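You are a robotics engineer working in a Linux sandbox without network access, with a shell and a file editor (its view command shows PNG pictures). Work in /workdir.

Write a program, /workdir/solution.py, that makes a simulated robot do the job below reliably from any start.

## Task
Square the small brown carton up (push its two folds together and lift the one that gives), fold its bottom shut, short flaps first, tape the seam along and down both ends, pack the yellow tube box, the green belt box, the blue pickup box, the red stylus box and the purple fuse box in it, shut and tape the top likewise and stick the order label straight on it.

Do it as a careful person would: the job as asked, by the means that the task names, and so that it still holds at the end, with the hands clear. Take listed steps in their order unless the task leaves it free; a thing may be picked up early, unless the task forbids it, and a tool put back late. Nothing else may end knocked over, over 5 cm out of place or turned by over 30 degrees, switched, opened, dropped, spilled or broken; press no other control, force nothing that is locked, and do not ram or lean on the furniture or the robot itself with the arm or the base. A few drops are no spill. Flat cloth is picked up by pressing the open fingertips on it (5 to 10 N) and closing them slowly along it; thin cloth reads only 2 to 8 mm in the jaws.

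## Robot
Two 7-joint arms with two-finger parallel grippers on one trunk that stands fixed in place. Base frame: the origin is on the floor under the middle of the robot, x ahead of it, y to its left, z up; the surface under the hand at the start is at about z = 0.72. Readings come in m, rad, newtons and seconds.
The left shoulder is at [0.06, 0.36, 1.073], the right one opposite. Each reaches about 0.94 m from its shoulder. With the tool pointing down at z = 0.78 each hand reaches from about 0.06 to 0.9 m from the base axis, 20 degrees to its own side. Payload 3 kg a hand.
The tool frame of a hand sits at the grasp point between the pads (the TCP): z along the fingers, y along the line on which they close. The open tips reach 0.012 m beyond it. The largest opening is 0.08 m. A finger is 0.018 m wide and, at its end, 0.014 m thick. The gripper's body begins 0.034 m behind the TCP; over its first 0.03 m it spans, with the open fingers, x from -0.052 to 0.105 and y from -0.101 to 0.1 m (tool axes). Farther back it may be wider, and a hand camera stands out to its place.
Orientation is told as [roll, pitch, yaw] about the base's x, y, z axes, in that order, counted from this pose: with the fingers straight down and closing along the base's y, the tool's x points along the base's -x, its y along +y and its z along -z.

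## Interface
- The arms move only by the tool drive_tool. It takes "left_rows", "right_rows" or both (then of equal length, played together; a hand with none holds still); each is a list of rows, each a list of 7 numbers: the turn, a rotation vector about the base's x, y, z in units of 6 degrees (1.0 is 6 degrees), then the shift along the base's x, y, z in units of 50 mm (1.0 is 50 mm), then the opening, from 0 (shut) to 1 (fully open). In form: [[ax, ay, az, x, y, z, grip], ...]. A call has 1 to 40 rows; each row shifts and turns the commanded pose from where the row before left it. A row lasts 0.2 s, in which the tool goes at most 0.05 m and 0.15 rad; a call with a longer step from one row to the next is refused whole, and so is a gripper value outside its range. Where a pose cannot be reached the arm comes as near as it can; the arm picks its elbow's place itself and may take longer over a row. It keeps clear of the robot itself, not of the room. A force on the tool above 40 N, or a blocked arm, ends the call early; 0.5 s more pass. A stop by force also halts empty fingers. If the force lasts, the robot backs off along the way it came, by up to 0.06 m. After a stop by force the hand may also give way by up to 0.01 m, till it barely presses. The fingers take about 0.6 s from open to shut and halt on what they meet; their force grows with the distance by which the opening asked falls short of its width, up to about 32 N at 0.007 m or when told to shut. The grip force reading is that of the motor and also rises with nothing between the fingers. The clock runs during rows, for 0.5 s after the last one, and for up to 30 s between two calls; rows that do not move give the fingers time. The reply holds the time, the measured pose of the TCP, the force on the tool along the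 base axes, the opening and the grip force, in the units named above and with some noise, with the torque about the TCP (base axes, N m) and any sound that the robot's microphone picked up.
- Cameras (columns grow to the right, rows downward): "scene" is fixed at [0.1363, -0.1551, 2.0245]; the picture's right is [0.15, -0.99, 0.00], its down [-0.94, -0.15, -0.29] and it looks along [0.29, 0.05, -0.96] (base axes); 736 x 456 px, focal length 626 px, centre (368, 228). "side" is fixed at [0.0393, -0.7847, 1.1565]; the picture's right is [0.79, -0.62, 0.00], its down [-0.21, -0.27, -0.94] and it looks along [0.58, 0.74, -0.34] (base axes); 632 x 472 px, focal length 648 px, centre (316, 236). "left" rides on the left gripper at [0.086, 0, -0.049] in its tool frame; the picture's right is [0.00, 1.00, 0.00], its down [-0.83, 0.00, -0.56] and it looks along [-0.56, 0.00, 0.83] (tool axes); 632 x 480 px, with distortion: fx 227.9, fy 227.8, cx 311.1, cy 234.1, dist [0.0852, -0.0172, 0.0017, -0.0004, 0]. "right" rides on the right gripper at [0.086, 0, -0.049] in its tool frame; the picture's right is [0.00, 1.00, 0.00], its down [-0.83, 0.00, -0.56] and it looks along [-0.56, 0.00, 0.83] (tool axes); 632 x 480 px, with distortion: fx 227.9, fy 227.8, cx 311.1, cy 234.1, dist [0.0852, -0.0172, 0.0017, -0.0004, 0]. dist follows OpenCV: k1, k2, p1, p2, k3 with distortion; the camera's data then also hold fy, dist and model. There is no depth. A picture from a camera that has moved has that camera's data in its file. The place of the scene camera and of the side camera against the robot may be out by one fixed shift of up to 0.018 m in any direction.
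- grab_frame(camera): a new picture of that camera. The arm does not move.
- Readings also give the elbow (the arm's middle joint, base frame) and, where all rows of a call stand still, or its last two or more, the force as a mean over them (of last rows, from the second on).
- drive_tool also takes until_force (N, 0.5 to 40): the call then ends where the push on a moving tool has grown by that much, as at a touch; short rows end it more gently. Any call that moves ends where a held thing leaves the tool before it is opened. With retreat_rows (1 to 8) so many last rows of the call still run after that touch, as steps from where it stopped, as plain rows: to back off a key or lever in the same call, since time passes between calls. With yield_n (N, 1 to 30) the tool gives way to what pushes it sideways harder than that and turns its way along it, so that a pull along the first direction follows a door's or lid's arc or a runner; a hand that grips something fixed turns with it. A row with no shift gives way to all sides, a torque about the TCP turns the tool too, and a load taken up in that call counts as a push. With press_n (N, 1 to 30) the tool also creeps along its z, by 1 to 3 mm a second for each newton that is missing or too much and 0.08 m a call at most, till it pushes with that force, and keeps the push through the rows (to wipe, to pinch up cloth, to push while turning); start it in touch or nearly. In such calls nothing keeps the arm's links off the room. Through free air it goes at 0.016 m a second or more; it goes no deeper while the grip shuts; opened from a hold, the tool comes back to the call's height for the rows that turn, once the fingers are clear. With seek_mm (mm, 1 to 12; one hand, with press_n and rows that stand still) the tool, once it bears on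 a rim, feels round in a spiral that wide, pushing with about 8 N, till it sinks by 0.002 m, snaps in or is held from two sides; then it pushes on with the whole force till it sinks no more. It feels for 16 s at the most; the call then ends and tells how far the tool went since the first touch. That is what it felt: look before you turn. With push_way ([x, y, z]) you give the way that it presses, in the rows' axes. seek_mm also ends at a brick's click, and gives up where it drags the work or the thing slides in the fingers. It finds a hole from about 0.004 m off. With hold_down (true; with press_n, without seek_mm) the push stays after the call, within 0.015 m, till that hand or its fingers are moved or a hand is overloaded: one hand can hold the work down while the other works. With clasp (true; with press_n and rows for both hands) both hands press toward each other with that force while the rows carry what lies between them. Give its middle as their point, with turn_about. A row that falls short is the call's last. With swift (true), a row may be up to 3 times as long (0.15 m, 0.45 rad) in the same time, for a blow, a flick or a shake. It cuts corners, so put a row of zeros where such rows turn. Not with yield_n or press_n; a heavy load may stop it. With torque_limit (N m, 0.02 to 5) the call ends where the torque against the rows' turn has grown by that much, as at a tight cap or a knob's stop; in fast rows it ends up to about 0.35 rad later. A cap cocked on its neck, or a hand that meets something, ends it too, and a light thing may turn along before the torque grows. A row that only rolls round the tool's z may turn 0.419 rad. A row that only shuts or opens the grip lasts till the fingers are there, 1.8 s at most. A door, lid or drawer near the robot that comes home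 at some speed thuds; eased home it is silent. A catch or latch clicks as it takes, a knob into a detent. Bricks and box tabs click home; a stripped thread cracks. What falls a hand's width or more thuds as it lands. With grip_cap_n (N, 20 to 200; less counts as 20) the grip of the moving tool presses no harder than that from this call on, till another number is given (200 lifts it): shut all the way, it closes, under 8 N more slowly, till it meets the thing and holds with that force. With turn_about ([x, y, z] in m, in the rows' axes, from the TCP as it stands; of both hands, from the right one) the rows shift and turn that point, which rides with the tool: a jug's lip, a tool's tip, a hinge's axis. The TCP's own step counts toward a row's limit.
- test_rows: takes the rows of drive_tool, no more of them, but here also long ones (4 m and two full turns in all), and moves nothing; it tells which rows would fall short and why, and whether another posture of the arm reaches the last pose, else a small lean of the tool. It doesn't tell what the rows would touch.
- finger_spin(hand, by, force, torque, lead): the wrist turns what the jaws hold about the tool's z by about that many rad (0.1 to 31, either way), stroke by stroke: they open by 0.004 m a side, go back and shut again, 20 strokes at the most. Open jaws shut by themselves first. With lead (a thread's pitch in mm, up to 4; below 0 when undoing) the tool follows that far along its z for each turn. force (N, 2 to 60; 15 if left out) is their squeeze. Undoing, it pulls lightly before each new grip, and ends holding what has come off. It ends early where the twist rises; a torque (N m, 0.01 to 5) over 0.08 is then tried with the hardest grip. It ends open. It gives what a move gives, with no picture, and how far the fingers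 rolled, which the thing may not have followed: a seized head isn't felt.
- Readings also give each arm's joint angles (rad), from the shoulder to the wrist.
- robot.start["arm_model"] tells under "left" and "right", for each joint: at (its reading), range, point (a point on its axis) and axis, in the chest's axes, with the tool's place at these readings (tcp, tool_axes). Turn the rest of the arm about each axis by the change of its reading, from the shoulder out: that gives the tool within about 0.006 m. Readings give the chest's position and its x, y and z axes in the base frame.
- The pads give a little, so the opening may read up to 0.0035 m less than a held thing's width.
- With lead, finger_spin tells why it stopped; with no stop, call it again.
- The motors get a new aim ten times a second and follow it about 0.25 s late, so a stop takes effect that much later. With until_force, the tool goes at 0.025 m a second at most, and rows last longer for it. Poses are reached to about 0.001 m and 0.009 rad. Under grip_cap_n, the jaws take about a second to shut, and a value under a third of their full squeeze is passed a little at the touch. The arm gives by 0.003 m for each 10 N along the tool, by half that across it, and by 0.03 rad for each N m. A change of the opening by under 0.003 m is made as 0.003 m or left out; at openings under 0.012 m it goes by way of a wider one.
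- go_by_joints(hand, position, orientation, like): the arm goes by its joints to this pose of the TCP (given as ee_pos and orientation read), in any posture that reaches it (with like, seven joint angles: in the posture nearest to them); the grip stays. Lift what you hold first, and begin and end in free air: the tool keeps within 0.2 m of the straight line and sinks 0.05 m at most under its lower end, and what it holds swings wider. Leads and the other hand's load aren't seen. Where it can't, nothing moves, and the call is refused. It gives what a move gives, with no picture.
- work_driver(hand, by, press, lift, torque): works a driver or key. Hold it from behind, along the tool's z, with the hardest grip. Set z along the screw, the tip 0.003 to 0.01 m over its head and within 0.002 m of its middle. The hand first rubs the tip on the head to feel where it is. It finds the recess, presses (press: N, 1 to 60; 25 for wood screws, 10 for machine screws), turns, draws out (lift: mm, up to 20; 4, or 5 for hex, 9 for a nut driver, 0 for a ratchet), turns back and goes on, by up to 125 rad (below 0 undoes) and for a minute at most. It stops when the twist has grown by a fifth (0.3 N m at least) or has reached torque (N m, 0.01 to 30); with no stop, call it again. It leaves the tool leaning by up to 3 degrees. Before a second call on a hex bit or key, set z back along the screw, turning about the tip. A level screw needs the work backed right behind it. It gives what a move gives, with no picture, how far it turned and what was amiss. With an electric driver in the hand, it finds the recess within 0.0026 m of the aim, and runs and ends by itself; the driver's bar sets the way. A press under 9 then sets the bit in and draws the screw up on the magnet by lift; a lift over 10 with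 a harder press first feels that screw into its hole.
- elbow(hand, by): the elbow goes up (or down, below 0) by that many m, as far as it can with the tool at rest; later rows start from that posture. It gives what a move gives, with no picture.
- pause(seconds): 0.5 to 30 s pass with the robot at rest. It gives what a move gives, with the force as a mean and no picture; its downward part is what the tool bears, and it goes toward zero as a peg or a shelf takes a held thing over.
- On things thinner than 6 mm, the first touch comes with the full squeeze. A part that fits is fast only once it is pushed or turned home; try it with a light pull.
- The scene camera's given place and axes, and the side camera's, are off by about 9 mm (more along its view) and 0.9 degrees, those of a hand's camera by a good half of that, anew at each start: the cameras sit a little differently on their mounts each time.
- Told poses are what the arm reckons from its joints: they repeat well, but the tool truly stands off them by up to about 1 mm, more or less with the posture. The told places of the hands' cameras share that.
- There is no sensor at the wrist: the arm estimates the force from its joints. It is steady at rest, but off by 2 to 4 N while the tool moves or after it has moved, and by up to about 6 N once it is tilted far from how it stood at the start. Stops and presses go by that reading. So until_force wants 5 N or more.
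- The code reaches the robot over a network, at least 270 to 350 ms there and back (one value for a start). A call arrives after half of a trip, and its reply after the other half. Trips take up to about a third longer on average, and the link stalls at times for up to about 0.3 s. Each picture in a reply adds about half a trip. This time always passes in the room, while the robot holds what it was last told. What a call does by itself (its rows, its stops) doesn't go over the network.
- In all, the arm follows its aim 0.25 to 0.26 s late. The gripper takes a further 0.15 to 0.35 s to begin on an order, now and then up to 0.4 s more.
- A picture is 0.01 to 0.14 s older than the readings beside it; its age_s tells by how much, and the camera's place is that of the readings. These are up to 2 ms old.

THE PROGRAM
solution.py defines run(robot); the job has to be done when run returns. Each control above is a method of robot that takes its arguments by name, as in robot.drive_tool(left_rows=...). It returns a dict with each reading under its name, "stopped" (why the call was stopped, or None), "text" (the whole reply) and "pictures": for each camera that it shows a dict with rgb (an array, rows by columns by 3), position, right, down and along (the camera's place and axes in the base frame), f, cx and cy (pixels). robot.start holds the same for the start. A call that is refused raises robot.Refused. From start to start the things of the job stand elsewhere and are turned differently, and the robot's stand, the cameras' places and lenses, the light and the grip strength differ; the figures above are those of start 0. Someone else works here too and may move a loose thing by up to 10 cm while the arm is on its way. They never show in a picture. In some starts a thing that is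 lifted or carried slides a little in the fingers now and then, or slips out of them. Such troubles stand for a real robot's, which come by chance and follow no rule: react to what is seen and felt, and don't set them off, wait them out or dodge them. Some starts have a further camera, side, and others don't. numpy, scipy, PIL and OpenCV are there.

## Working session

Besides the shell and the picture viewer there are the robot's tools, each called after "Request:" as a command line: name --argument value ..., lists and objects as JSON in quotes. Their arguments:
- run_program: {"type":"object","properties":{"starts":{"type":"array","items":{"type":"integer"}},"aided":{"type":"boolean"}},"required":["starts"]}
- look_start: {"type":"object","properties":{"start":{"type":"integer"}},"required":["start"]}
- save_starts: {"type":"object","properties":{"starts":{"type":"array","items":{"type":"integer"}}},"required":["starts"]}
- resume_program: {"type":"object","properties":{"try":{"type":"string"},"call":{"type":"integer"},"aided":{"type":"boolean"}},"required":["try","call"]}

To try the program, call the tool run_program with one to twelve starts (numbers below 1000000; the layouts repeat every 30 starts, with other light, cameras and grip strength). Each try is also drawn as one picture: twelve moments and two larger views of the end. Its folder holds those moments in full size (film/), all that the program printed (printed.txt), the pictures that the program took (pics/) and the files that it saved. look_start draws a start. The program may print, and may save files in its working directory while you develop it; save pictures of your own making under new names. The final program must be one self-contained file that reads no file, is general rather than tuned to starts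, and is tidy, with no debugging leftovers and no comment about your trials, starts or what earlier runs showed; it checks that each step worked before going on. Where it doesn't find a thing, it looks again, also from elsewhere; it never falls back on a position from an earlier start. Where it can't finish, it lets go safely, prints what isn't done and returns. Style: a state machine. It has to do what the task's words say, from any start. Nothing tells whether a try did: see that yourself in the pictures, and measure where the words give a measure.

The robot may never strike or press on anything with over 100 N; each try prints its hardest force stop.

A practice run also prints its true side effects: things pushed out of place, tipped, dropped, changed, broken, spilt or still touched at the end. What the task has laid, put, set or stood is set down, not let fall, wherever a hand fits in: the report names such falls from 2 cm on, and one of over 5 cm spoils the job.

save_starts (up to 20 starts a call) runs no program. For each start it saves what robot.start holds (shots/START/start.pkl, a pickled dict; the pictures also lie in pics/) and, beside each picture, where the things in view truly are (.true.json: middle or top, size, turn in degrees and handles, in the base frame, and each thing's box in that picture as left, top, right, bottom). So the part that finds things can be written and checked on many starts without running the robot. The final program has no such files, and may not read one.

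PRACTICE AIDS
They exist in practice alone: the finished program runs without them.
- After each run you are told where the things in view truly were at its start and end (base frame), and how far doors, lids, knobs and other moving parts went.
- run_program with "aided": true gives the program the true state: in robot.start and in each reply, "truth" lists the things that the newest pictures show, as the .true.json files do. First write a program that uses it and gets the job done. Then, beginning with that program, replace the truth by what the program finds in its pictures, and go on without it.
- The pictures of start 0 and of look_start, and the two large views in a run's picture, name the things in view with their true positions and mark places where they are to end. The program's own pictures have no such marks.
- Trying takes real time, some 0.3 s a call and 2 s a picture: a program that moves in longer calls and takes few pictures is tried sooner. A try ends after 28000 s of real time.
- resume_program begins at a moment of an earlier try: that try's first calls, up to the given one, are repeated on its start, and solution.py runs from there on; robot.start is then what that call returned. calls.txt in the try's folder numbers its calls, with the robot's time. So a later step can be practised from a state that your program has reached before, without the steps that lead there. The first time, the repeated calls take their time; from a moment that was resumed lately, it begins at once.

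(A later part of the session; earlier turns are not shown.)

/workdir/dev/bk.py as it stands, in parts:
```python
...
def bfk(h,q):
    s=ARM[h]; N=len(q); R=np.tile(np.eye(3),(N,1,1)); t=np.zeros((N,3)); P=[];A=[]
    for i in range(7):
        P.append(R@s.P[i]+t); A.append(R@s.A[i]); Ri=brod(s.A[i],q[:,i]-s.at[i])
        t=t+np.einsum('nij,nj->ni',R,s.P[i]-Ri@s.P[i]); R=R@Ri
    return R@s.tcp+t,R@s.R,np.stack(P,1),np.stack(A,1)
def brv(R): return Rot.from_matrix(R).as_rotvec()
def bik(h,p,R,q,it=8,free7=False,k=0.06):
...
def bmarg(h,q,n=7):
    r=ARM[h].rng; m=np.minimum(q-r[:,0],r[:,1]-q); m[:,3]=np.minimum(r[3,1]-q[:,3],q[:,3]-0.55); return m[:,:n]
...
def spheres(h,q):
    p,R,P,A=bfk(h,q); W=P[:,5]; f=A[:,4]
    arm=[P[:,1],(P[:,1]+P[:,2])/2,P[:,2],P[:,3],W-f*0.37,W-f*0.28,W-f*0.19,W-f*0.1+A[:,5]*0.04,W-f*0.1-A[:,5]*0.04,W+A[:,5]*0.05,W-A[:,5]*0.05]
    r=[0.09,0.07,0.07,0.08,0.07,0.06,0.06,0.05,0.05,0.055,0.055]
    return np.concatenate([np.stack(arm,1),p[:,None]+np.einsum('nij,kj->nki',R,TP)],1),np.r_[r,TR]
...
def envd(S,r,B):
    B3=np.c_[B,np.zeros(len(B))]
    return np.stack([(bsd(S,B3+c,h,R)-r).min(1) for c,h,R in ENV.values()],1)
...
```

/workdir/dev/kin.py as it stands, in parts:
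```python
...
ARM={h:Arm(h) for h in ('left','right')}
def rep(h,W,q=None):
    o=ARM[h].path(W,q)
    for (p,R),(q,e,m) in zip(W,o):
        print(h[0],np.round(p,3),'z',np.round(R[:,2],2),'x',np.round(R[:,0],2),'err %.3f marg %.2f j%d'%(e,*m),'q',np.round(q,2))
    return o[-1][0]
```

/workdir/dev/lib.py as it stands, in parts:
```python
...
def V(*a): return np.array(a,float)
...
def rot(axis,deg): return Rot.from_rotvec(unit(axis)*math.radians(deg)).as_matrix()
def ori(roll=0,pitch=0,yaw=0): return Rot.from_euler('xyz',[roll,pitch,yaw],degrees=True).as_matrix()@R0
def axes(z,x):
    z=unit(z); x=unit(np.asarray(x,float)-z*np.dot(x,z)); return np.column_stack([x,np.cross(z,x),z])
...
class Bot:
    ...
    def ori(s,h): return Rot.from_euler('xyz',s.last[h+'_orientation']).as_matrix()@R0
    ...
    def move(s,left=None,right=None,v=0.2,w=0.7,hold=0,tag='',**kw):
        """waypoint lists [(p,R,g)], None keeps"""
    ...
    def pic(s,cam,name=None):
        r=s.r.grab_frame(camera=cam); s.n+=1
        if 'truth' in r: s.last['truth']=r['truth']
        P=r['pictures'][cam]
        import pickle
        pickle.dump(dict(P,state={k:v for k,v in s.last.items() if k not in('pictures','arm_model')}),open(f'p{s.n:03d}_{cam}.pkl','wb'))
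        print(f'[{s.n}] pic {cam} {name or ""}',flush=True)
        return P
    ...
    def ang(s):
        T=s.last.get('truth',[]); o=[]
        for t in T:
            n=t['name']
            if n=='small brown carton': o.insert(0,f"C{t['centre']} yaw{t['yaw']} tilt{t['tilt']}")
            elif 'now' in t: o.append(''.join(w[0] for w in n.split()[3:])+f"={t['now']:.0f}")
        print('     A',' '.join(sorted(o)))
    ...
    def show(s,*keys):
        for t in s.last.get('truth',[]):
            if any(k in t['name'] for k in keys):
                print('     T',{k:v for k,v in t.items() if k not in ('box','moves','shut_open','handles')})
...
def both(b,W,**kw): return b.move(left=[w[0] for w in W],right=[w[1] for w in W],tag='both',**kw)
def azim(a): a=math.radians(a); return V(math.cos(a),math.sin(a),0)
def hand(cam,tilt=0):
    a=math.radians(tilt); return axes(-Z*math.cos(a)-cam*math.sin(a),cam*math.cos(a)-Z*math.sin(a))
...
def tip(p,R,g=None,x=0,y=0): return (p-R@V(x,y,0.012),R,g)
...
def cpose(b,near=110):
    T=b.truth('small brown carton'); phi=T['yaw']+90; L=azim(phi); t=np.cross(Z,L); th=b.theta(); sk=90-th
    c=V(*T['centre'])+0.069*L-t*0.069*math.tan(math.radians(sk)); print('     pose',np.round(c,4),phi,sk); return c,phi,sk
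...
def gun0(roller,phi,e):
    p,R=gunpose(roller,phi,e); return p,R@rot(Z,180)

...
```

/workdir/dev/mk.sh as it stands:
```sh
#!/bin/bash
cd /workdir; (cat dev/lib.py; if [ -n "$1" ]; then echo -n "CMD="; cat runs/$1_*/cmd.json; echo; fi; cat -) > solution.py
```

```bash
cd /workdir; cat >> dev/lib.py <<'E'
def turn1(c,phi,tilt=30,p0=-50):
    L=azim(phi); t=np.cross(Z,L); sg=np.sign((rot(L,10)@Z)@-t)
    def W(psi,gap,M,up=0):
        Q=rot(L,sg*psi); out=[]
        for side in (1,-1):
            R=Q@rot(L,sg*p0)@hand(side*L,tilt); P=M+Q@(t*0.06+Z*0.044)+side*L*(0.071+gap)+Z*up
            out.append(tip(P,R,0.4,x=-0.009))
        return out
    return W
def turn2(phi):
    L=azim(phi); t=np.cross(Z,L); sg=np.sign((rot(L,10)@Z)@-t)
    def W(psi,M,back=0):
        Q=rot(L,sg*psi); return M+Q@(t*(0.0585+back)+L*0.069+Z*0.03),Q@axes(-t,-Z)
    return W
E
cat > /tmp/c.py <<'E'
from kin import *
for c,phi in ((V(0.515,-0.178,0),104),(V(0.40,-0.05,0),110),(V(0.6,0.05,0),85)):
    M=c+Z*0.8085; W=turn1(c,phi); L=azim(phi)
    seq=[W(0,0.03,M,0.1),W(0,0,M),W(0,0,M+Z*0.06),W(45,0,M+Z*0.07),W(90,0,M+Z*0.026),W(90,0.03,M+Z*0.026,0.1)]
    q=rep('left',[w[0][:2] for w in seq]); rep('right',[w[1][:2] for w in seq])
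    W=turn2(phi); M=c+Z*0.834
    rep('left',[(M+L*0.2+Z*0.2,ori(yaw=phi-90)),W(45,M+Z*0.1+L*0.1,0.05),W(0,M,0.06),W(0,M),W(0,M+Z*0.04),W(90,M+Z*0.05),W(90,M-Z*0.025)],q)
E
./k /tmp/c.py | cut -c1-150
```

```text
l [ 0.425 -0.082  0.956] z [ 0.76 -0.32 -0.56] x [ 0.16  0.93 -0.32] err 0.000 marg 0.65 j4 q [ 0.52  0.14  0.39  2.35 -2.08  0.52  1.22]
l [ 0.432 -0.111  0.856] z [ 0.76 -0.32 -0.56] x [ 0.16  0.93 -0.32] err 0.000 marg 0.62 j5 q [ 0.51  0.46  0.45  2.22 -2.24  0.72  1.34]
l [ 0.432 -0.111  0.916] z [ 0.76 -0.32 -0.56] x [ 0.16  0.93 -0.32] err 0.000 marg 0.68 j5 q [ 0.45  0.32  0.51  2.26 -2.12  0.63  1.23]
l [ 0.483 -0.099  0.958] z [ 0.19 -0.47 -0.86] x [-0.17  0.85 -0.5 ] err 0.000 marg 0.66 j6 q [-0.26  0.51  1.02  2.22 -0.71  0.22 -0.09]
l [ 0.541 -0.084  0.899] z [-0.42 -0.62 -0.66] x [-0.52  0.76 -0.38] err 0.000 marg 0.60 j2 q [-0.4   1.13  1.17  1.81 -0.21  0.8  -0.51]
l [ 0.534 -0.055  0.999] z [-0.42 -0.62 -0.66] x [-0.52  0.76 -0.38] err 0.000 marg 0.70 j2 q [-0.55  0.94  1.3   1.89 -0.06  0.91 -0.5 ]
r [ 0.48  -0.305  0.956] z [ 0.52  0.65 -0.56] x [ 0.58 -0.75 -0.32] err 0.000 marg 0.09 j4 q [ 1.26 -0.93 -1.67  2.92 -0.51 -0.1  -2.11]
r [ 0.473 -0.276  0.856] z [ 0.52  0.65 -0.56] x [ 0.58 -0.75 -0.32] err 0.000 marg 0.13 j4 q [ 1.72 -0.98 -2.12  2.88 -0.46 -0.43 -2.32]
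r [ 0.473 -0.276  0.916] z [ 0.52  0.65 -0.56] x [ 0.58 -0.75 -0.32] err 0.000 marg 0.10 j4 q [ 1.52 -0.88 -1.87  2.94 -0.48 -0.32 -2.16]
r [ 0.524 -0.263  0.958] z [-0.05  0.5  -0.86] x [ 0.25 -0.83 -0.5 ] err 0.000 marg 0.20 j4 q [ 1.6  -0.64 -1.55  2.47 -0.17  0.72 -1.65]
r [ 0.582 -0.249  0.899] z [-0.66  0.35 -0.66] x [-0.1  -0.92 -0.38] err 0.000 marg 0.55 j1 q [ 2.31 -1.08 -1.99  1.66 -0.34  1.61 -1.14]
r [ 0.589 -0.278  0.999] z [-0.66  0.35 -0.66] x [-0.1  -0.92 -0.38] err 0.000 marg 0.61 j1 q [ 2.22 -1.08 -1.79  1.57 -0.35  1.82 -1.06]
l [0.467 0.016 1.034] z [ 0.  0. -1.] x [-0.97 -0.24  0.  ] err 0.000 marg 0.83 j4 q [-0.55 -0.02  1.25  2.17  0.02  0.97  0.93]
l [ 0.42  -0.027  1.032] z [ 0.69  0.17 -0.71] x [-0.69 -0.17 -0.71] err 0.000 marg 0.59 j4 q [-0.53 -0.78  1.46  2.44  0.07  0.5   1.21]
l [ 0.383 -0.14   0.864] z [0.97 0.24 0.  ] x [ 0.  0. -1.] err 0.000 marg 0.03 j2 q [-0.64 -1.7   1.9   2.03 -0.03  0.7   1.94]
l [ 0.442 -0.125  0.864] z [0.97 0.24 0.  ] x [ 0.  0. -1.] err 0.000 marg 0.01 j2 q [-0.76 -1.72  1.89  2.02 -0.05  0.58  1.96]
l [ 0.442 -0.125  0.904] z [0.97 0.24 0.  ] x [ 0.  0. -1.] err 0.000 marg 0.04 j2 q [-0.74 -1.68  1.83  2.07 -0.05  0.56  1.9 ]
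l [ 0.527 -0.104  0.942] z [-0.  0. -1.] x [-0.97 -0.24  0.  ] err 0.000 marg 0.23 j2 q [-1.5  -0.79  2.08  1.71  0.77  1.11  0.58]
l [ 0.527 -0.104  0.867] z [-0.  0. -1.] x [-0.97 -0.24  0.  ] err 0.000 marg 0.72 j2 q [-1.47 -1.01  2.04  1.71  1.01  1.1   0.47]
l [0.3   0.036 0.956] z [ 0.79 -0.24 -0.56] x [ 0.06  0.94 -0.32] err 0.000 marg 0.21 j4 q [ 0.26 -0.44  0.8   2.83 -1.86  0.37  1.4 ]
l [0.31  0.008 0.856] z [ 0.79 -0.24 -0.56] x [ 0.06  0.94 -0.32] err 0.000 marg 0.26 j4 q [ 0.2   0.18  0.9   2.72 -2.12  0.9   1.56]
l [0.31  0.008 0.916] z [ 0.79 -0.24 -0.56] x [ 0.06  0.94 -0.32] err 0.000 marg 0.30 j4 q [ 0.2  -0.14  0.9   2.74 -1.96  0.61  1.48]
l [0.36  0.026 0.958] z [ 0.24 -0.44 -0.86] x [-0.26  0.83 -0.5 ] err 0.000 marg 0.21 j7 q [ 0.2   0.03  0.42  2.38 -2.42 -0.33  1.87]
l [0.416 0.046 0.899] z [-0.35 -0.66 -0.66] x [-0.6   0.7  -0.38] err 0.185 marg 0.00 j6 q [-0.03  0.69  0.38  1.92 -2.38 -0.58  1.83]
l [0.406 0.074 0.999] z [-0.35 -0.66 -0.66] x [-0.6   0.7  -0.38] err 0.257 marg 0.00 j6 q [-0.27  0.47  0.6   1.96 -2.49 -0.58  2.01]
r [ 0.379 -0.18   0.956] z [ 0.45  0.7  -0.56] x [ 0.66 -0.68 -0.32] err 0.068 marg 0.00 j4 q [ 1.58 -0.46 -1.67  3.04 -0.8  -0.58 -1.58]
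r [ 0.368 -0.152  0.856] z [ 0.45  0.7  -0.56] x [ 0.66 -0.68 -0.32] err 0.147 marg 0.00 j4 q [ 2.2  -0.99 -2.17  3.04 -0.23 -0.58 -2.37]
r [ 0.368 -0.152  0.916] z [ 0.45  0.7  -0.56] x [ 0.66 -0.68 -0.32] err 0.090 marg 0.00 j4 q [ 1.96 -0.86 -1.79  3.04 -0.06 -0.58 -2.29]
r [ 0.418 -0.134  0.958] z [-0.1   0.5  -0.86] x [ 0.34 -0.8  -0.5 ] err 0.028 marg 0.00 j4 q [ 1.46 -0.42 -1.06  2.71  0.29  0.55 -1.77]
r [ 0.474 -0.113  0.899] z [-0.69  0.28 -0.66] x [-0.01 -0.92 -0.38] err 0.000 marg 0.57 j4 q [ 1.15  0.66 -0.92  1.94  0.87  1.72 -1.91]
r [ 0.484 -0.142  0.999] z [-0.69  0.28 -0.66] x [-0.01 -0.92 -0.38] err 0.000 marg 1.11 j4 q [ 1.13  0.45 -0.97  1.9   0.71  1.83 -1.8 ]
l [0.332 0.138 1.034] z [ 0.  0. -1.] x [-0.94 -0.34  0.  ] err 0.765 marg 0.00 j5 q [ 0.89 -0.16 -0.03  2.27 -2.86 -0.58  2.08]
l [0.29  0.09  1.032] z [ 0.66  0.24 -0.71] x [-0.66 -0.24 -0.71] err 0.814 marg 0.00 j2 q [-1.3  -1.73  0.71  2.16 -2.15 -0.58  2.08]
l [ 0.265 -0.026  0.864] z [0.94 0.34 0.  ] x [ 0.  0. -1.] err 0.863 marg 0.00 j2 q [-0.22 -1.73  1.69  2.48 -1.85 -0.58  2.08]
l [ 0.321 -0.005  0.864] z [0.94 0.34 0.  ] x [ 0.  0. -1.] err 0.805 marg 0.00 j2 q [ 0.05 -1.73  1.79  2.43 -1.82 -0.58  2.08]
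l [ 0.321 -0.005  0.904] z [0.94 0.34 0.  ] x [ 0.  0. -1.] err 0.951 marg 0.00 j2 q [ 0.36 -1.73  1.86  2.5  -1.86 -0.58  2.08]
l [0.405 0.025 0.942] z [ 0.  0. -1.] x [-0.94 -0.34 -0.  ] err 1.508 marg 0.00 j2 q [-1.81 -1.73  0.15  0.99 -2.22 -0.58  2.08]
l [0.405 0.025 0.867] z [ 0.  0. -1.] x [-0.94 -0.34 -0.  ] err 1.676 marg 0.00 j2 q [-2.15 -1.73 -0.36  1.22 -2.42 -0.58  2.08]
l [0.546 0.17  0.956] z [ 0.62 -0.56 -0.56] x [ 0.46  0.83 -0.32] err 0.103 marg 0.00 j6 q [-0.11  0.27  0.2   2.65 -0.74 -0.58 -1.04]
l [0.543 0.14  0.856] z [ 0.62 -0.56 -0.56] x [ 0.46  0.83 -0.32] err 0.170 marg 0.00 j6 q [-0.26  0.65  0.49  2.61 -0.37 -0.58 -1.53]
l [0.543 0.14  0.916] z [ 0.62 -0.56 -0.56] x [ 0.46  0.83 -0.32] err 0.127 marg 0.00 j6 q [-0.6   0.57  0.88  2.68 -0.24 -0.58 -1.66]
l [0.596 0.136 0.958] z [ 0.03 -0.5  -0.86] x [ 0.12  0.86 -0.5 ] err 0.000 marg 0.28 j6 q [-0.95  0.63  1.29  2.23 -0.18  0.55 -1.31]
l [0.655 0.13  0.899] z [-0.6  -0.45 -0.66] x [-0.24  0.89 -0.38] err 0.000 marg 0.67 j2 q [-0.38  1.05  0.86  1.31 -0.04  1.53 -1.09]
l [0.658 0.16  0.999] z [-0.6  -0.45 -0.66] x [-0.24  0.89 -0.38] err 0.000 marg 0.75 j2 q [-0.42  0.91  0.87  1.27  0.05  1.69 -1.08]
r [ 0.526 -0.059  0.956] z [ 0.7   0.44 -0.56] x [ 0.31 -0.9  -0.32] err 0.025 marg 0.00 j5 q [-0.34  0.17  0.88  2.32 -2.86  0.28  1.65]
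r [ 0.528 -0.029  0.856] z [ 0.7   0.44 -0.56] x [ 0.31 -0.9  -0.32] err 0.000 marg 0.05 j5 q [-0.49  0.7   1.02  2.31 -2.79  0.61  1.11]
r [ 0.528 -0.029  0.916] z [ 0.7   0.44 -0.56] x [ 0.31 -0.9  -0.32] err 0.000 marg 0.16 j5 q [-0.76  0.8   1.29  2.37 -2.6   0.61  0.79]
r [ 0.581 -0.033  0.958] z [ 0.12  0.49 -0.86] x [-0.03 -0.87 -0.5 ] err 0.000 marg 0.71 j5 q [-0.8   0.93  1.34  2.15 -0.92  0.55 -0.48]
r [ 0.64  -0.039  0.899] z [-0.51  0.55 -0.66] x [-0.4  -0.83 -0.38] err 0.000 marg 0.52 j2 q [-0.45  1.21  1.13  1.45 -0.23  1.27 -0.76]
r [ 0.638 -0.069  0.999] z [-0.51  0.55 -0.66] x [-0.4  -0.83 -0.38] err 0.000 marg 0.63 j2 q [-0.53  1.    1.16  1.48 -0.07  1.39 -0.77]
l [0.617 0.249 1.034] z [ 0.  0. -1.] x [-1.    0.09  0.  ] err 0.000 marg 0.99 j4 q [-0.4   0.12  0.62  2.04 -0.08  1.    0.17]
l [0.559 0.223 1.032] z [ 0.7  -0.06 -0.71] x [-0.7   0.06 -0.71] err 0.000 marg 0.31 j4 q [-0.62 -0.24  0.91  2.72 -0.01 -0.2   0.29]
l [0.488 0.129 0.864] z [ 1.   -0.09  0.  ] x [ 0.  0. -1.] err 0.203 marg 0.00 j2 q [-0.96 -1.73  2.29  2.62  0.9  -0.58  1.37]
l [0.548 0.124 0.864] z [ 1.   -0.09  0.  ] x [ 0.  0. -1.] err 0.071 marg 0.00 j2 q [-1.17 -1.73  2.18  2.48  0.8  -0.58  1.35]
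l [0.548 0.124 0.904] z [ 1.   -0.09  0.  ] x [ 0.  0. -1.] err 0.083 marg 0.00 j2 q [-1.15 -1.73  2.08  2.57  0.64 -0.58  1.44]
l [0.636 0.116 0.942] z [ 0. -0. -1.] x [-1.    0.09 -0.  ] err 0.134 marg 0.00 j6 q [-2.2  -0.44  2.55  1.9   0.31  0.89  0.11]
l [0.636 0.116 0.867] z [ 0. -0. -1.] x [-1.    0.09 -0.  ] err 0.000 marg 0.46 j3 q [-1.96 -0.72  2.28  1.89  0.71  0.87 -0.13]
```

```bash
cd /workdir; cat >> dev/bk.py <<'E'
GRID=[(x,y) for x in(0.46,0.51,0.56,0.61,0.66) for y in(-0.2,-0.1,0)]
def bpath(h,WW,B,q=None,skip=0):
    """WW[n][k]=(p,R); returns q, worst err, joint margins, env clearances"""
    N=len(WW); q=np.tile(ARM[h].at,(N,1)) if q is None else q; E=np.zeros(N); J=np.full((N,7),9.); D=np.full((N,4),9.); W6=np.full(N,9.); TR=np.full(N,9.)
    for k in range(len(WW[0])):
        p=np.array([w[k][0] for w in WW]); R=np.array([w[k][1] for w in WW]); p0,R0_,_,_=bfk(h,q); a=brv(R@R0_.transpose(0,2,1))
        n=max(1,math.ceil(max(np.linalg.norm(p-p0,axis=1).max()/0.05,np.linalg.norm(a,axis=1).max()/0.15)))
        for i in range(1,n+1):
            q,e=bik(h,p0+(p-p0)*i/n,Rot.from_rotvec(a*i/n).as_matrix()@R0_,q,7)
            if k>=skip:
                E=np.maximum(E,e); J=np.minimum(J,bmarg(h,q)); S,r=spheres(h,q); D=np.minimum(D,envd(S,r,B))
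                TR=np.minimum(TR,(np.hypot(S[:,5:,0],S[:,5:,1])-r[5:]).min(1))
    return q,E,J,D,TR
def table(name,res):
    q,E,J,D,TR=res
    print(name.ljust(22),' '.join(('  X%3d  '%min(999,e*1000) if e>0.004 else ' %.2fj%d '%(j.min(),j.argmin()+1))+('|' if i%3==2 else '') for i,(e,j) in enumerate(zip(E,J))),'env',np.round(D.min(0)*1000),'trunk %.2f'%TR.min())
E
cat > /tmp/c.py <<'E'
from bk import *
B=np.array(GRID)
def place(b):
    cy=min(b[1]+0.09,0.05) if b[0]>0.48 else b[1]+(0.09 if b[1]>-0.05 else 0)
    c=V(b[0]-0.055,cy,0); phi=np.clip(np.interp(b[0],[0.46,0.66],[115,90])-(b[1]+0.15)*100,80,120); return c,phi
for tilt in(25,40):
  for p0 in(-35,-20,-5):
    S=[]
    for b in B:
        c,phi=place(b); M=c+Z*0.8085; W=turn1(c,phi,tilt,p0)
        S.append([W(0,0.03,M,0.1),W(0,0,M),W(0,0,M+Z*0.06),W(45,0,M+Z*0.07),W(90,0,M+Z*0.026),W(90,0.03,M+Z*0.026,0.1)])
    for i,h in enumerate(('left','right')): table(f'{h} {tilt} {p0}',bpath(h,[[w[i][:2] for w in s] for s in S],B))
# flip 1 pinch
for az in(0,20):
  for via in(0,40):
    S=[]
    for b in B:
        P=V(b[0]-0.116,b[1]+0.1,0.87); R=rot(Z,az)@axes(X,Y); M=V(b[0]-0.025,b[1]+0.02,0.8); P[1]=b[1]+0.02
        c,phi=place(b)
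        def at(psi,yaw,M2): Q=rot(Z,yaw)@rot(Y,psi); return M2+Q@(P-M),Q@R
        S.append([(V(0.45,b[1]+0.1,1.04),ori(yaw=-90)),(P+V(0,0.03,0.12),rot(Z,via)@rot(Y,45)@R),(P-X*0.05,R),(P,R),at(0,0,M+Z*0.04),at(45,via,M+Z*0.08),at(90,via,M+Z*0.08),at(90,phi,c+Z*0.88),at(90,phi,c+Z*0.84)])
    table(f'flip1 az{az} via{via}',bpath('left',S,B))
E
time ./k /tmp/c.py
```

```text
left 25 -35             0.60j4   0.32j4    X669  |  0.44j4    X647     X850  |  0.52j4    X837     X 97  |  0.58j2    X 41    0.11j7 |  0.25j4    X 10     X 24  | env [-79.  74. -89. -72.] trunk 0.11
right 25 -35            0.01j4    X 85     X106  |  0.04j7    X 70     X106  |  0.09j7    X 66     X905  |  0.13j7    X 56    0.42j4 |  0.09j4    X 17    0.50j5 | env [ 85.  58. 181.  74.] trunk 0.15
left 25 -20             0.41j2   0.22j4    X287  |  0.38j4   0.05j4   0.01j4 |  0.45j4   0.25j4   0.25j4 |  0.33j6   0.45j4   -0.07j4 |   X 25     X 52     X 65  | env [-79.  42. -78. -72.] trunk 0.14
right 25 -20            0.11j4   0.05j4   0.24j4 |  0.25j4   0.24j4   0.25j4 |  0.35j4   0.34j4   0.33j4 |   X  6    0.39j4   0.41j4 |   X 35    0.08j4   0.33j4 | env [ 85.  41. 175.  25.] trunk 0.17
left 25 -5              0.32j2   0.24j4    X 90  |  0.35j4   0.18j4   0.15j4 |  0.47j4   0.35j4   0.35j4 |  0.50j4   0.12j4    X 35  |   X 53     X 86     X 98  | env [-80.  44. -77. -72.] trunk 0.12
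right 25 -5             0.23j4   0.17j4   0.34j4 |  0.35j4   0.35j4   0.35j4 |   X  6    0.31j4   0.44j4 |   X 38    -0.11j4   0.50j4 |   X 69     X 28     X  7  | env [ 65.  26. 175. -17.] trunk 0.21
left 40 -35             0.27j2    X537     X494  |  0.31j2    X405     X205  |  0.19j7    X225    0.06j7 |  0.00j5   0.13j7   0.18j7 |   X 45    0.22j7   0.26j7 | env [-80.  82. -84. -71.] trunk 0.05
right 40 -35            0.06j7   0.05j7    X164  |  0.13j7   0.08j7    X159  |  0.17j7   0.10j7    X159  |  0.20j7   0.12j7    X147  |  0.23j7   0.12j7    X 95  | env [ 63.  27. 193.  62.] trunk 0.17
left 40 -20             0.07j2    X621     X193  |   X615     X147    0.15j4 |   X 47    0.38j4   0.30j4 |  0.41j5   0.50j4   0.51j4 |  0.46j4   -0.00j4    X 18  | env [-80.  87. -89. -69.] trunk 0.06
right 40 -20            0.27j4   0.14j4   0.30j4 |  0.34j4   0.30j4   0.32j4 |  0.41j4   0.39j4   0.37j4 |  0.46j4   0.44j4   0.42j4 |  0.20j4   0.49j4   0.50j4 | env [ 81.  24. 190.  21.] trunk 0.21
left 40 -5               X 24    0.06j5    X104  |  0.21j5   0.24j4   0.16j4 |  0.49j4   0.36j4   0.37j4 |  0.61j4   0.54j4   0.30j4 |  0.25j4    X 25     X 45  | env [-80.  69. -85. -65.] trunk 0.12
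right 40 -5             0.36j4   0.23j4   0.34j4 |  0.43j4   0.38j4   0.36j4 |  0.47j4   0.45j4   0.43j4 |  0.17j4   0.51j4   0.49j4 |   X 16    0.46j4   0.56j4 | env [ 64.  10. 192. -14.] trunk 0.23
flip1 az0 via0          0.50j7   0.53j4   0.16j4 |  0.78j4   0.60j4   0.29j4 |  0.51j4   0.67j4   0.40j4 |   X  4    0.73j4   0.49j4 |   X 49    0.37j4   0.51j5 | env [-74.  19.  66.   2.] trunk 0.01
flip1 az0 via40         0.49j7   0.67j4   0.30j4 |  0.78j7   0.60j4   0.42j4 |  0.75j4   0.76j4   0.47j4 |  0.56j4   0.77j5   0.54j4 |  -0.03j4   0.71j4   0.54j5 | env [-78.  19.  67.   2.] trunk -0.05
flip1 az20 via0         0.56j4   0.70j4   0.39j4 |  0.21j4   0.75j4   0.47j4 |   X 26    0.64j4   0.54j4 |   X 62    0.26j4   0.60j4 |   X102     X 28    0.50j4 | env [-74.  22.  91.   2.] trunk -0.00
flip1 az20 via40        0.48j4   0.79j4   0.50j4 |  0.25j4   0.78j4   0.62j4 |   X 11    0.75j4   0.65j4 |   X541    0.41j4   0.66j4 |   X 86     X 20    0.52j4 | env [-79.  33.   2. -47.] trunk 0.01
real	0m2.421s
user	0m2.572s
sys	0m0.028s
```

```bash
cd /workdir; cat >> dev/lib.py <<'E'
def roll(phi,t0=35,t1=25,half=0.071,sg=1,g=0.25):
    L=azim(phi)
    def W(psi,gap,P,tau=None):
        if tau is None: tau=np.interp(psi,[0,60,120,180],[t0,0,0,-t1])
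        out=[]
        for side in (1,-1):
            R=rot(L,sg*psi)@hand(side*L,90-tau)
            out.append(tip(P+side*L*(half+gap+0.009*abs(math.sin(math.radians(tau)))),R,g))
        return out
    return W
E
cat > /tmp/c.py <<'E'
from bk import *
B=np.array(GRID)
for sg in(1,-1):
 for dy in (0.02,):
  for phi in(75,90,105,120):
    S=[]
    for b in B:
        c=V(b[0]-0.04,b[1]+dy,0); W=roll(phi,sg=sg)
        S.append([W(0,0.03,c+Z*0.98,80),W(0,0.03,c+Z*0.9),W(0,0,c+Z*0.835),W(0,0,c+Z*0.9),W(30,0,c+Z*0.93),W(60,0,c+Z*0.93),W(120,0,c+Z*0.93),W(150,0,c+Z*0.93),W(180,0,c+Z*0.88),W(180,0,c+Z*0.782),W(180,0.04,c+Z*0.9)])
    for i,h in enumerate(('left','right')): table(f'{h} sg{sg} dy{dy} {phi}',bpath(h,[[w[i][:2] for w in s] for s in S],B,skip=1))
E
time ./k /tmp/c.py
```

```text
left sg1 dy0.02 75      0.79j4   0.62j4   0.49j4 |  0.85j2   0.76j4   0.64j4 |  0.80j2   0.91j4   0.80j4 |  0.70j2   0.85j2   0.93j2 |  0.63j2   0.75j2   0.83j2 | env [-80.  91. -84. -72.] trunk 0.31
right sg1 dy0.02 75     0.05j4   0.10j4   0.21j4 |  0.22j4   0.26j4   0.35j4 |  0.39j4   0.40j4   0.49j4 |  0.55j4   0.56j4   0.65j4 |  0.71j4   0.72j4   0.80j4 | env [ 27.  -3. 301. 168.] trunk 0.24
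left sg1 dy0.02 90      0.66j4   0.44j4   0.32j4 |  0.75j2   0.58j4   0.47j4 |  0.71j6   0.73j4   0.62j4 |  0.64j2   0.87j4   0.78j4 |  0.58j2   0.81j2   0.93j2 | env [-80.  67. -83. -27.] trunk 0.26
right sg1 dy0.02 90     0.24j4   0.27j4   0.36j4 |  0.40j4   0.43j4   0.50j4 |  0.56j4   0.58j4   0.65j4 |  0.73j4   0.74j4   0.81j4 |  0.90j4   0.91j4   0.89j2 | env [ 27.  -5. 318. 134.] trunk 0.26
left sg1 dy0.02 105     0.17j5   0.32j4   0.16j4 |  0.27j5   0.45j4   0.30j4 |   X 58    0.57j5   0.45j4 |   X111    0.71j5   0.60j4 |   X 65    0.68j2   0.76j4 | env [-80.  23. -80.  45.] trunk 0.20
right sg1 dy0.02 105    0.39j4   0.44j4   0.54j4 |  0.55j4   0.59j4   0.69j4 |  0.72j4   0.75j4   0.84j4 |  0.89j4   0.93j4   0.91j2 |  0.85j2   0.85j2   0.81j2 | env [ 27.  -9. 301. 106.] trunk 0.28
left sg1 dy0.02 120      X430     X 63     X215  |   X363     X  9    0.18j4 |   X289    0.09j5   0.32j5 |   X215    0.18j5   0.40j5 |   X141     X104    0.50j5 | env [-80.  85. -79. 113.] trunk -0.02
right sg1 dy0.02 120    0.53j4   0.58j4   0.70j4 |  0.70j4   0.74j4   0.86j4 |  0.87j4   0.92j4   0.89j2 |  0.82j2   0.82j2   0.78j2 |  0.62j4   0.68j4   0.62j4 | env [ 27. -13. 268.  81.] trunk 0.29
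left sg-1 dy0.02 75      X508     X472     X359  |   X191     X249     X303  |   X224     X258     X311  |   X261     X278     X318  |   X303     X306     X331  | env [-80.  56. -79. -69.] trunk 0.31
right sg-1 dy0.02 75     X223     X718     X580  |   X739     X681     X554  |   X723     X590     X533  |   X700     X542     X498  |   X462     X518     X475  | env [-36.  10. 150. 175.] trunk 0.00
left sg-1 dy0.02 90      X480     X564     X618  |   X466     X528     X577  |   X463     X507     X690  |   X124     X503     X335  |   X175     X196     X241  | env [-80.  57. -89.  -4.] trunk 0.20
right sg-1 dy0.02 90     X480     X746     X606  |   X365     X643     X560  |   X335     X459     X537  |   X331     X322     X451  |   X327     X273     X221  | env [-36. -40. 243. 119.] trunk 0.02
left sg-1 dy0.02 105     X426     X489     X635  |   X423     X501     X579  |   X 89     X484     X554  |   X 18     X461     X515  |   X 98     X450     X492  | env [-80.  56. -90.  66.] trunk 0.10
right sg-1 dy0.02 105    X404     X348     X438  |   X401     X341     X293  |   X395     X343     X287  |   X389     X344     X299  |   X390     X351     X318  | env [-20. -62. 311.  77.] trunk 0.28
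left sg-1 dy0.02 120     X649     X391     X404  |   X580     X402     X474  |   X375     X420     X493  |   X254     X413     X485  |   X182     X149     X461  | env [-79.  85. -89.  63.] trunk -0.01
right sg-1 dy0.02 120    X451     X402     X347  |   X446     X401     X353  |   X441     X401     X361  |   X443     X407     X377  |   X458     X426     X405  | env [ -2. -64. 280.  45.] trunk 0.29
real	0m3.785s
user	0m3.833s
sys	0m0.052s
```

```bash
cd /workdir; cat > /tmp/c.py <<'E'
from bk import *
np.set_printoptions(linewidth=200,suppress=True)
for b in ((0.555,-0.2),(0.46,-0.05),(0.66,0)):
    c=V(b[0]-0.04,b[1]+0.02,0); W=roll(88)
    S=[W(0,0.03,c+Z*0.98,80),W(0,0.03,c+Z*0.9),W(0,0,c+Z*0.835),W(0,0,c+Z*0.9),W(30,0,c+Z*0.93),W(60,0,c+Z*0.93),W(120,0,c+Z*0.93),W(150,0,c+Z*0.93),W(180,0,c+Z*0.88),W(180,0,c+Z*0.782),W(180,0.04,c+Z*0.9)]
    for i,h in enumerate(('left','right')):
        q=None
        for k,w in enumerate(S):
            q,E,J,D,TR=bpath(h,[[w[i][:2]]],np.array([b]),q); Sp,r=spheres(h,q)
            if k in(2,5,6,9) : print(b,h[0],k,np.round(q[0],2),'elbow',np.round(Sp[0,2],2),np.round(Sp[0,3],2),np.round(D[0]*1000))
E
./k /tmp/c.py; grep -h "q=" runs/025_start0/printed.txt runs/028_start0/printed.txt | sed 's/e=.*q=/q=/' | head -20
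```

```text
(0.555, -0.2) l 2 [-0.18  0.89  0.97  2.03  1.18  0.19 -2.34] elbow [0.3  0.4  1.27] [0.34 0.34 1.24] [-38.  70.  19. 153.]
(0.555, -0.2) l 5 [-0.39  0.92  1.04  2.06  1.59  0.74 -1.76] elbow [0.29 0.46 1.26] [0.34 0.4  1.23] [-24. 114.  71.  84.]
(0.555, -0.2) l 6 [-0.37  0.89  1.01  2.06  1.62  0.77 -0.71] elbow [0.29 0.45 1.27] [0.34 0.39 1.24] [-31. 115.  61.  92.]
(0.555, -0.2) l 9 [-0.11  0.99  0.82  1.93  1.51  0.42  0.4 ] elbow [0.32 0.39 1.25] [0.36 0.33 1.2 ] [-68.  89.  28. 115.]
(0.555, -0.2) r 2 [ 0.12  0.34 -0.19  2.4   1.31  1.08 -2.68] elbow [ 0.16 -0.35  1.37] [ 0.24 -0.35  1.34] [ 52.  47. 331. 175.]
(0.555, -0.2) r 5 [-0.08  0.41 -0.19  2.34  1.4   1.72 -1.71] elbow [ 0.18 -0.37  1.36] [ 0.26 -0.39  1.33] [105.  36. 339. 192.]
(0.555, -0.2) r 6 [-0.08  0.41 -0.18  2.34  1.4   1.72 -0.66] elbow [ 0.18 -0.37  1.36] [ 0.26 -0.39  1.33] [ 95.  36. 335. 204.]
(0.555, -0.2) r 9 [ 0.02  0.57 -0.15  2.29  1.4   1.25  0.29] elbow [ 0.23 -0.36  1.34] [ 0.3  -0.37  1.3 ] [ 27.  -5. 318. 138.]
(0.46, -0.05) l 2 [ 0.5   0.27 -0.    2.51  1.76  0.84 -2.7 ] elbow [0.13 0.32 1.38] [0.2  0.28 1.36] [-78. 251. -20.  44.]
(0.46, -0.05) l 5 [ 0.29  0.27 -0.01  2.56  1.81  1.5  -1.8 ] elbow [0.14 0.34 1.38] [0.22 0.31 1.36] [-76. 288. -77.   9.]
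(0.46, -0.05) l 6 [ 0.23  0.27  0.05  2.56  1.8   1.48 -0.75] elbow [0.14 0.34 1.38] [0.22 0.32 1.36] [-43. 288. -77.  84.]
(0.46, -0.05) l 9 [0.27 0.5  0.14 2.44 1.82 1.01 0.2 ] elbow [0.21 0.32 1.35] [0.27 0.29 1.31] [-58. 271. -61.  91.]
(0.46, -0.05) r 2 [ 0.65  0.21 -0.28  2.63  1.75  0.92 -2.75] elbow [ 0.11 -0.32  1.38] [ 0.19 -0.29  1.37] [ 52.  47. 331. 175.]
(0.46, -0.05) r 5 [ 0.43  0.23 -0.3   2.66  1.75  1.59 -1.82] elbow [ 0.12 -0.33  1.38] [ 0.2  -0.32  1.36] [105.  36. 339. 192.]
(0.46, -0.05) r 6 [ 0.36  0.22 -0.24  2.66  1.75  1.58 -0.78] elbow [ 0.13 -0.34  1.38] [ 0.21 -0.33  1.36] [ 95.  36. 335. 204.]
(0.46, -0.05) r 9 [ 0.39  0.46 -0.11  2.54  1.83  1.14  0.17] elbow [ 0.19 -0.31  1.36] [ 0.26 -0.29  1.32] [ 27.  -5. 318. 138.]
(0.66, 0) l 2 [-0.23  0.66  0.51  1.99  1.09  0.74 -2.34] elbow [0.25 0.4  1.32] [0.31 0.38 1.28] [-72. 191.  17.  11.]
(0.66, 0) l 5 [-0.39  0.7   0.55  1.96  1.39  1.28 -1.51] elbow [0.25 0.44 1.32] [0.31 0.42 1.27] [-80. 271. -49. -37.]
(0.66, 0) l 6 [-0.36  0.69  0.51  1.96  1.41  1.3  -0.47] elbow [0.25 0.43 1.32] [0.31 0.41 1.27] [-67. 277. -52.  -6.]
(0.66, 0) l 9 [-0.15  0.81  0.37  1.89  1.28  0.92  0.58] elbow [0.29 0.39 1.29] [0.34 0.37 1.24] [-51. 245. -38.  25.]
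(0.66, 0) r 2 [-0.19  0.67  0.58  2.    1.2   0.62 -2.35] elbow [ 0.25 -0.4   1.32] [ 0.31 -0.36  1.28] [ 52.  47. 331. 175.]
(0.66, 0) r 5 [-0.38  0.7   0.63  2.01  1.51  1.15 -1.57] elbow [ 0.25 -0.44  1.31] [ 0.31 -0.41  1.27] [105.  36. 339. 192.]
(0.66, 0) r 6 [-0.37  0.69  0.61  2.01  1.52  1.17 -0.53] elbow [ 0.25 -0.43  1.32] [ 0.31 -0.41  1.27] [ 95.  36. 335. 204.]
(0.66, 0) r 9 [-0.16  0.83  0.48  1.91  1.38  0.78  0.55] elbow [ 0.29 -0.4   1.29] [ 0.35 -0.37  1.23] [ 27.  -5. 318. 138.]
     l p=[0.4346, -0.1923, 0.8709] q=[1.065, 0.778, 0.211, 1.873, -1.948, 1.525, 1.052]
     r p=[0.5, -0.4505, 1.0489] q=[-0.028, -0.271, -0.169, 2.424, -0.054, 0.988, -0.162]
     l p=[0.4346, -0.1925, 0.8714] q=[1.066, 0.778, 0.211, 1.873, -1.95, 1.529, 1.052]
     l p=[0.4352, -0.1923, 0.911] q=[1.058, 0.684, 0.218, 1.918, -1.934, 1.506, 1.011]
     l p=[0.4732, -0.1926, 1.0042] q=[0.698, 0.398, 0.38, 1.857, -1.218, 0.859, 0.281]
     l p=[0.5583, -0.1916, 0.9569] q=[0.429, 0.826, 0.609, 1.265, -0.473, 1.189, -0.513]
     l p=[0.558, -0.1926, 0.9344] q=[0.436, 0.852, 0.595, 1.274, -0.485, 1.155, -0.506]
     l p=[0.5581, -0.1926, 0.9334] q=[0.436, 0.853, 0.595, 1.276, -0.485, 1.154, -0.506]
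     l p=[0.5574, -0.1923, 1.0134] q=[0.445, 0.778, 0.616, 1.189, -0.44, 1.302, -0.536]
     l p=[0.5575, -0.1356, 0.8717] q=[0.464, 0.883, 0.496, 1.314, -0.497, 1.253, -0.262]
     l p=[0.5545, -0.1357, 0.993] q=[0.464, 0.744, 0.527, 1.23, -0.429, 1.457, -0.309]
     l p=[0.4751, -0.1766, 0.8754] q=[0.539, 0.812, 0.525, 1.442, -0.478, 1.22, -0.127]
     l p=[0.475, -0.1761, 0.9928] q=[0.527, 0.67, 0.564, 1.365, -0.4, 1.414, -0.178]
     l p=[0.5147, -0.1512, 0.893] q=[0.408, 0.719, 0.541, 1.587, -0.436, 1.009, -0.127]
     r p=[0.6017, -0.2556, 0.943] q=[0.295, 0.37, -0.349, 1.984, 0.869, 1.328, -2.424]
     l p=[0.5144, -0.1502, 0.8927] q=[0.407, 0.716, 0.541, 1.592, -0.435, 1.011, -0.127]
     r p=[0.5856, -0.2114, 0.9286] q=[0.344, 0.347, -0.302, 2.054, 0.913, 1.237, -2.407]
     l p=[0.514, -0.1503, 0.8926] q=[0.405, 0.714, 0.543, 1.595, -0.435, 1.002, -0.126]
     r p=[0.582, -0.1998, 0.907] q=[0.387, 0.387, -0.325, 2.063, 0.96, 1.21, -2.44]
     l p=[0.4259, -0.1444, 0.9761] q=[0.632, 0.328, 0.375, 1.92, -0.37, 0.908, 1.564]
```

```bash
cd /workdir; sed -i 's/W=P\[:,5\]; f=A\[:,4\]/W=P[:,5]; f=A[:,4]; f=f*np.sign((f*(W-P[:,3])).sum(1))[:,None]/' dev/bk.py; ./k /tmp/c.py | grep " l " | cut -c1-20,95-; dev/mk.sh <<'E'
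def run(robot):
    b=Bot(robot); b.g['left']=1; b.g['right']=0; b.q=True
    phi=104; c=V(0.515,-0.178,0.887); L=azim(phi); t=np.cross(Z,L)
    p,R=gun0(c-t*0.0+Z*0.05,phi,90)
    b.move(left=[(b.p['left']+Z*0.05+L*0.02,),(c+Z*0.1+L*0.15,hand(L,0))],right=[(None,),(p-L*0.22,R)],tag='both')
    b.move(right=[(V(0.59,-0.521,1.0),ori()),(V(0.59,-0.521,0.79),),(V(0.59,-0.521,0.7755),)],v=[.2,.2,.03],hold=1,tag='right')
    b.move(right=[(None,None,0.5)],hold=3,tag='right')
    b.move(right=[(V(0.59,-0.521,0.9),),(V(0.55,-0.45,1.0),)],left=[tip(c+Z*0.06,hand(L,0),1),tip(c+Z*0.012,hand(L,0))],tag='both'); b.pic('scene'); b.show('gun'); b.ang(); c0,_,_=cpose(b)
    b.move(left=tip(c-Z*0.003,hand(L,0)),v=0.03,hold=1,tag='left')
    phi=90; c=V(0.52,-0.17,0.887); L=azim(phi); t=np.cross(Z,L)
    b.move(left=tip(c-Z*0.003,hand(L,0)),v=0.05,w=0.3,hold=1,tag='left')
    b.move(left=[tip(c+Z*0.08,hand(L,0))],tag='left'); b.pic('scene'); b.ang(); c,phi,sk=cpose(b); c[2]=0
    W=roll(phi)
    both(b,[W(0,0.03,c+Z*0.98,70),W(0,0.03,c+Z*0.9),W(0,0.012,c+Z*0.835)])
    both(b,[W(0,-0.0025,c+Z*0.835)],v=0.03,hold=2); b.pic('side'); b.ang()
    both(b,[W(0,-0.0025,c+Z*0.9)],v=0.1,hold=1); b.ang()
    both(b,[W(a,-0.0025,c+Z*0.93) for a in (15,30,45,60,90)],hold=1); b.pic('side'); b.ang()
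    both(b,[W(a,-0.0025,c+Z*0.93) for a in (120,135,150,165)]+[W(180,-0.0025,c+Z*0.88)],hold=1); b.pic('side'); b.ang()
    both(b,[W(180,-0.0025,c+Z*0.795),W(180,-0.0025,c+Z*0.782)],v=[0.15,0.03],hold=1); b.ang()
    both(b,[W(180,0.015,c+Z*0.782),W(180,0.05,c+Z*0.86)],v=[0.05,0.2]); b.pic('side'); b.ang(); cpose(b)
E
```

```text
(0.555, -0.2) l 2 [-4 1.24] [ 52. 282.  19. 167.]
(0.555, -0.2) l 5 [-  1.23] [105. 288.  71. 183.]
(0.555, -0.2) l 6 [-9 1.24] [ 95. 288.  61. 195.]
(0.555, -0.2) l 9 [-3 1.2 ] [ 27. 271.  28. 130.]
(0.46, -0.05) l 2 [ 8 1.36] [ 52. 282.  19. 167.]
(0.46, -0.05) l 5 [ 1 1.36] [105. 288.  71. 183.]
(0.46, -0.05) l 6 [ 2 1.36] [ 95. 288.  61. 195.]
(0.46, -0.05) l 9 [0 [ 27. 271.  28. 130.]
(0.66, 0) l 2 [-0.2328] [ 52. 282.  19. 167.]
(0.66, 0) l 5 [-0.3927] [105. 288.  71. 183.]
(0.66, 0) l 6 [-0.3627] [ 95. 288.  61. 195.]
(0.66, 0) l 9 [-0.1524] [ 27. 271.  28. 130.]
```

Request:
resume_program --try "runs/036_start0" --call 66 --aided true

```text
start 0: the program ran to its end; ended at 216 s after 20 calls; force stops 1, the hardest at 40 N; side effects: none; picture: runs/037_start0/film.png
truly, at the start (base frame, m): small brown carton middle [0.528, -0.084, 0.732], turned -90.0 degrees; yellow tube box middle [0.679, 0.102, 0.747], turned -90.0 degrees; small brown carton inside top [0.491, -0.084, 0.801], turned -90.0 degrees; green belt box middle [0.599, 0.103, 0.741], turned -90.0 degrees; blue pickup box middle [0.514, 0.148, 0.747], turned -90.0 degrees; red stylus box middle [0.513, 0.068, 0.743], turned -90.0 degrees; purple fuse box middle [0.434, 0.104, 0.741], turned -90.0 degrees; order label middle [0.614, -0.41, 0.805], turned -90.0 degrees; small brown carton back wall middle [0.527, -0.219, 0.74], turned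 to 178.0 degrees (shut 90.0, open 0.0); small brown carton back top flap middle [0.604, -0.22, 0.74], turned to 0.0 degrees (shut 90.0, open 0.0); small brown carton right wall middle [0.527, -0.252, 0.734], turned to 2.0 degrees (shut 90.0, open 0.0); small brown carton right top flap middle [0.6, -0.252, 0.734], turned to -0.0 degrees (shut 90.0, open 0.0); packing job board middle [0.552, -0.202, 0.725], turned -90.0 degrees; small brown carton back bottom flap middle [0.449, -0.219, 0.74], turned to 0.0 degrees (shut 90.0, open 0.0); small brown carton right bottom flap middle [0.453, -0.251, 0.734], turned to -0.0 degrees (shut 90.0, open 0.0); label feeder middle [0.652, -0.41, 0.767], turned -90.0 degrees
truly, at the end (base frame, m): small brown carton middle [0.529, -0.241, 0.841], turned 13.0 degrees; yellow tube box middle [0.679, 0.102, 0.747], turned -90.0 degrees; small brown carton inside top [0.513, -0.173, 0.879], turned 13.0 degrees; green belt box middle [0.599, 0.103, 0.741], turned -90.0 degrees; blue pickup box middle [0.514, 0.148, 0.747], turned -90.0 degrees; red stylus box middle [0.513, 0.068, 0.743], turned -90.0 degrees; purple fuse box middle [0.434, 0.104, 0.741], turned -90.0 degrees; order label middle [0.614, -0.41, 0.805], turned -90.0 degrees; small brown carton back wall middle [0.503, -0.105, 0.841], turned to 92.5 degrees (shut 90.0, open 0.0); small brown carton front bottom flap middle [0.521, -0.207, 0.884], turned to 90.3 degrees (shut 90.0, open 0.0); small brown carton back bottom flap middle [0.51, -0.138, 0.884], turned to 90.3 degrees (shut 90.0, open 0.0); small brown carton front top flap middle [0.529, -0.24, 0.764], turned to 0.9 degrees (shut 90.0, open 0.0); small brown carton back top flap middle [0.503, -0.105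, 0.764], turned to 0.8 degrees (shut 90.0, open 0.0); small brown carton left bottom flap middle [0.45, -0.189, 0.881], turned to 89.9 degrees (shut 90.0, open 0.0); small brown carton right bottom flap middle [0.581, -0.156, 0.881], turned to 90.0 degrees (shut 90.0, open 0.0); small brown carton left wall middle [0.416, -0.196, 0.841], turned to 87.5 degrees (shut 90.0, open 0.0)
truly, parts that move: small brown carton back wall turns from 90 (shut) to 0 (open) degrees: 178 at the start, 92.5 to 178 on the way, 92.5 at the end; small brown carton back top flap turns from 90 (shut) to 0 (open) degrees: 0 at the start, 0 to 0.8 on the way, 0.8 at the end; small brown carton right wall turns from 90 (shut) to 0 (open) degrees: 2 at the start, 2 to 2 on the way, 2 at the end; small brown carton right top flap turns from 90 (shut) to 0 (open) degrees: -0 at the start, -0 to -0 on the way, -0 at the end; small brown carton back bottom flap turns from 90 (shut) to 0 (open) degrees: 0 at the start, 0 to 90.3 on the way, 90.3 at the end; small brown carton right bottom flap turns from 90 (shut) to 0 (open) degrees: -0 at the start, -0 to 90 on the way, 90 at the end; small brown carton left bottom flap turns from 90 (shut) to 0 (open) degrees: 89.7 at the start, 89.7 to 90 on the way, 89.9 at the end; small brown carton left wall turns from 90 (shut) to 0 (open) degrees: 87.5 at the start, 87.5 to 87.5 on the way, 87.5 at the end
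 -0.02, 0.1] w=0.0199 gf=0.1 q=[2.173, -0.463, -2.208, 2.279, 0.679, 1.007, -2.337]
     A C[0.528, -0.241, 0.841] yaw13.0 tilt90 bbf=90 bw=92 fbf=90 ftf=0 lbf=90 ltf=-0 lw=88
[14] both left+right rows=17 real=14.1 t=206.8 stop=None 
     l p=[0.4972, -0.0943, 0.9296] e=[-0.1 -0.6 -0.4] er=[-0.1 -0.1  0.1] F=[1.7, -0.8, -0.6] T=[-0.27, 0.1, 0.06] w=0.0195 gf=0.1 q=[-0.592, 1.73, 1.18, 2.253, -0.82, -0.431, 0.48]
     r p=[0.5342, -0.2498, 0.9303] e=[0.7 0.7 0.3] er=[ 0.3 -0.1 -0.8] F=[-2.0, 4.7, -0.5] T=[0.1, -0.05, -0.05] w=0.0199 gf=0.1 q=[2.264, -0.672, -2.429, 2.136, 0.944, 1.468, -0.969]
[15] pic side 
     A C[0.528, -0.241, 0.841] yaw13.0 tilt90 bbf=90 bw=92 fbf=90 ftf=0 lbf=90 ltf=-0 lw=88
[16] both left+right rows=17 real=11.5 t=210.1 stop=None ['left hand out of reach, approached as far as the arm can: row 10 (row 10: joint 2, 6 at its end (1 is at the shoulder); short by 0.003 m and 0.052 rad)']
     l p=[0.4977, -0.0921, 0.9311] e=[ 1.  -1.1 46. ] er=[ -6.  -34.4  -4.7] F=[0.9, 0.0, -1.5] T=[-0.45, -0.01, -0.04] w=0.0195 gf=0.0 q=[-0.585, 1.724, 1.391, 2.372, 0.052, -0.569, 0.759]
     r p=[0.5336, -0.2521, 0.9325] e=[-0.5  1.  47.4] er=[ 18.2 -26.9   3. ] F=[0.0, 5.2, -1.5] T=[-0.03, -0.06, -0.03] w=0.0199 gf=0.1 q=[2.264, -0.483, -2.416, 2.257, 1.03, 1.306, 0.063]
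[17] pic side 
     A C[0.528, -0.241, 0.841] yaw13.0 tilt90 bbf=90 bw=92 fbf=90 ftf=0 lbf=90 ltf=-0 lw=88
[18] both left+right rows=9 real=21.5 t=213.3 stop=None 
     l p=[0.4963, -0.0893, 0.7863] e=[-0.4  1.7 -0.8] er=[ 0.2 -0.   0.3] F=[-0.4, 5.8, -1.3] T=[-0.26, -0.18, 0.11] w=0.0195 gf=0.1 q=[-0.464, 1.604, 1.157, 2.211, 0.096, -0.449, 1.361]
     r p=[0.5347, -0.2561, 0.7872] e=[ 0.6 -3.   0.1] er=[-0.5  0.1  0.1] F=[1.1, -1.7, -1.6] T=[-0.03, 0.01, 0.22] w=0.0199 gf=0.1 q=[2.346, -0.817, -2.45, 2.149, 0.658, 0.953, 0.632]
     A C[0.529, -0.241, 0.841] yaw13.0 tilt90 bbf=90 bw=92 fbf=90 ftf=1 lbf=90 ltf=-0 lw=88
[19] both left+right rows=5 real=16.2 t=215.1 stop=None 
     l p=[0.485, -0.0399, 0.8653] e=[ 0.1 -0.   0.2] er=[ 0.3 -0.2  0.2] F=[0.5, -0.3, -0.5] T=[-0.19, -0.03, 0.01] w=0.0195 gf=0.1 q=[-0.639, 1.4, 1.255, 2.443, 0.194, -0.442, 1.417]
     r p=[0.5453, -0.3042, 0.8651] e=[-0.6  0.1  0. ] er=[-0.4  0.   0.3] F=[-0.8, 3.9, -0.8] T=[0.01, -0.04, 0.02] w=0.0199 gf=0.1 q=[2.238, -0.635, -2.417, 2.145, 0.651, 1.148, 0.695]
[20] pic side 
     A C[0.529, -0.241, 0.841] yaw13.0 tilt90 bbf=90 bw=92 fbf=90 ftf=1 lbf=90 lw=88
     pose [ 0.5164 -0.1731  0.841 ] 103.0 2.5
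```

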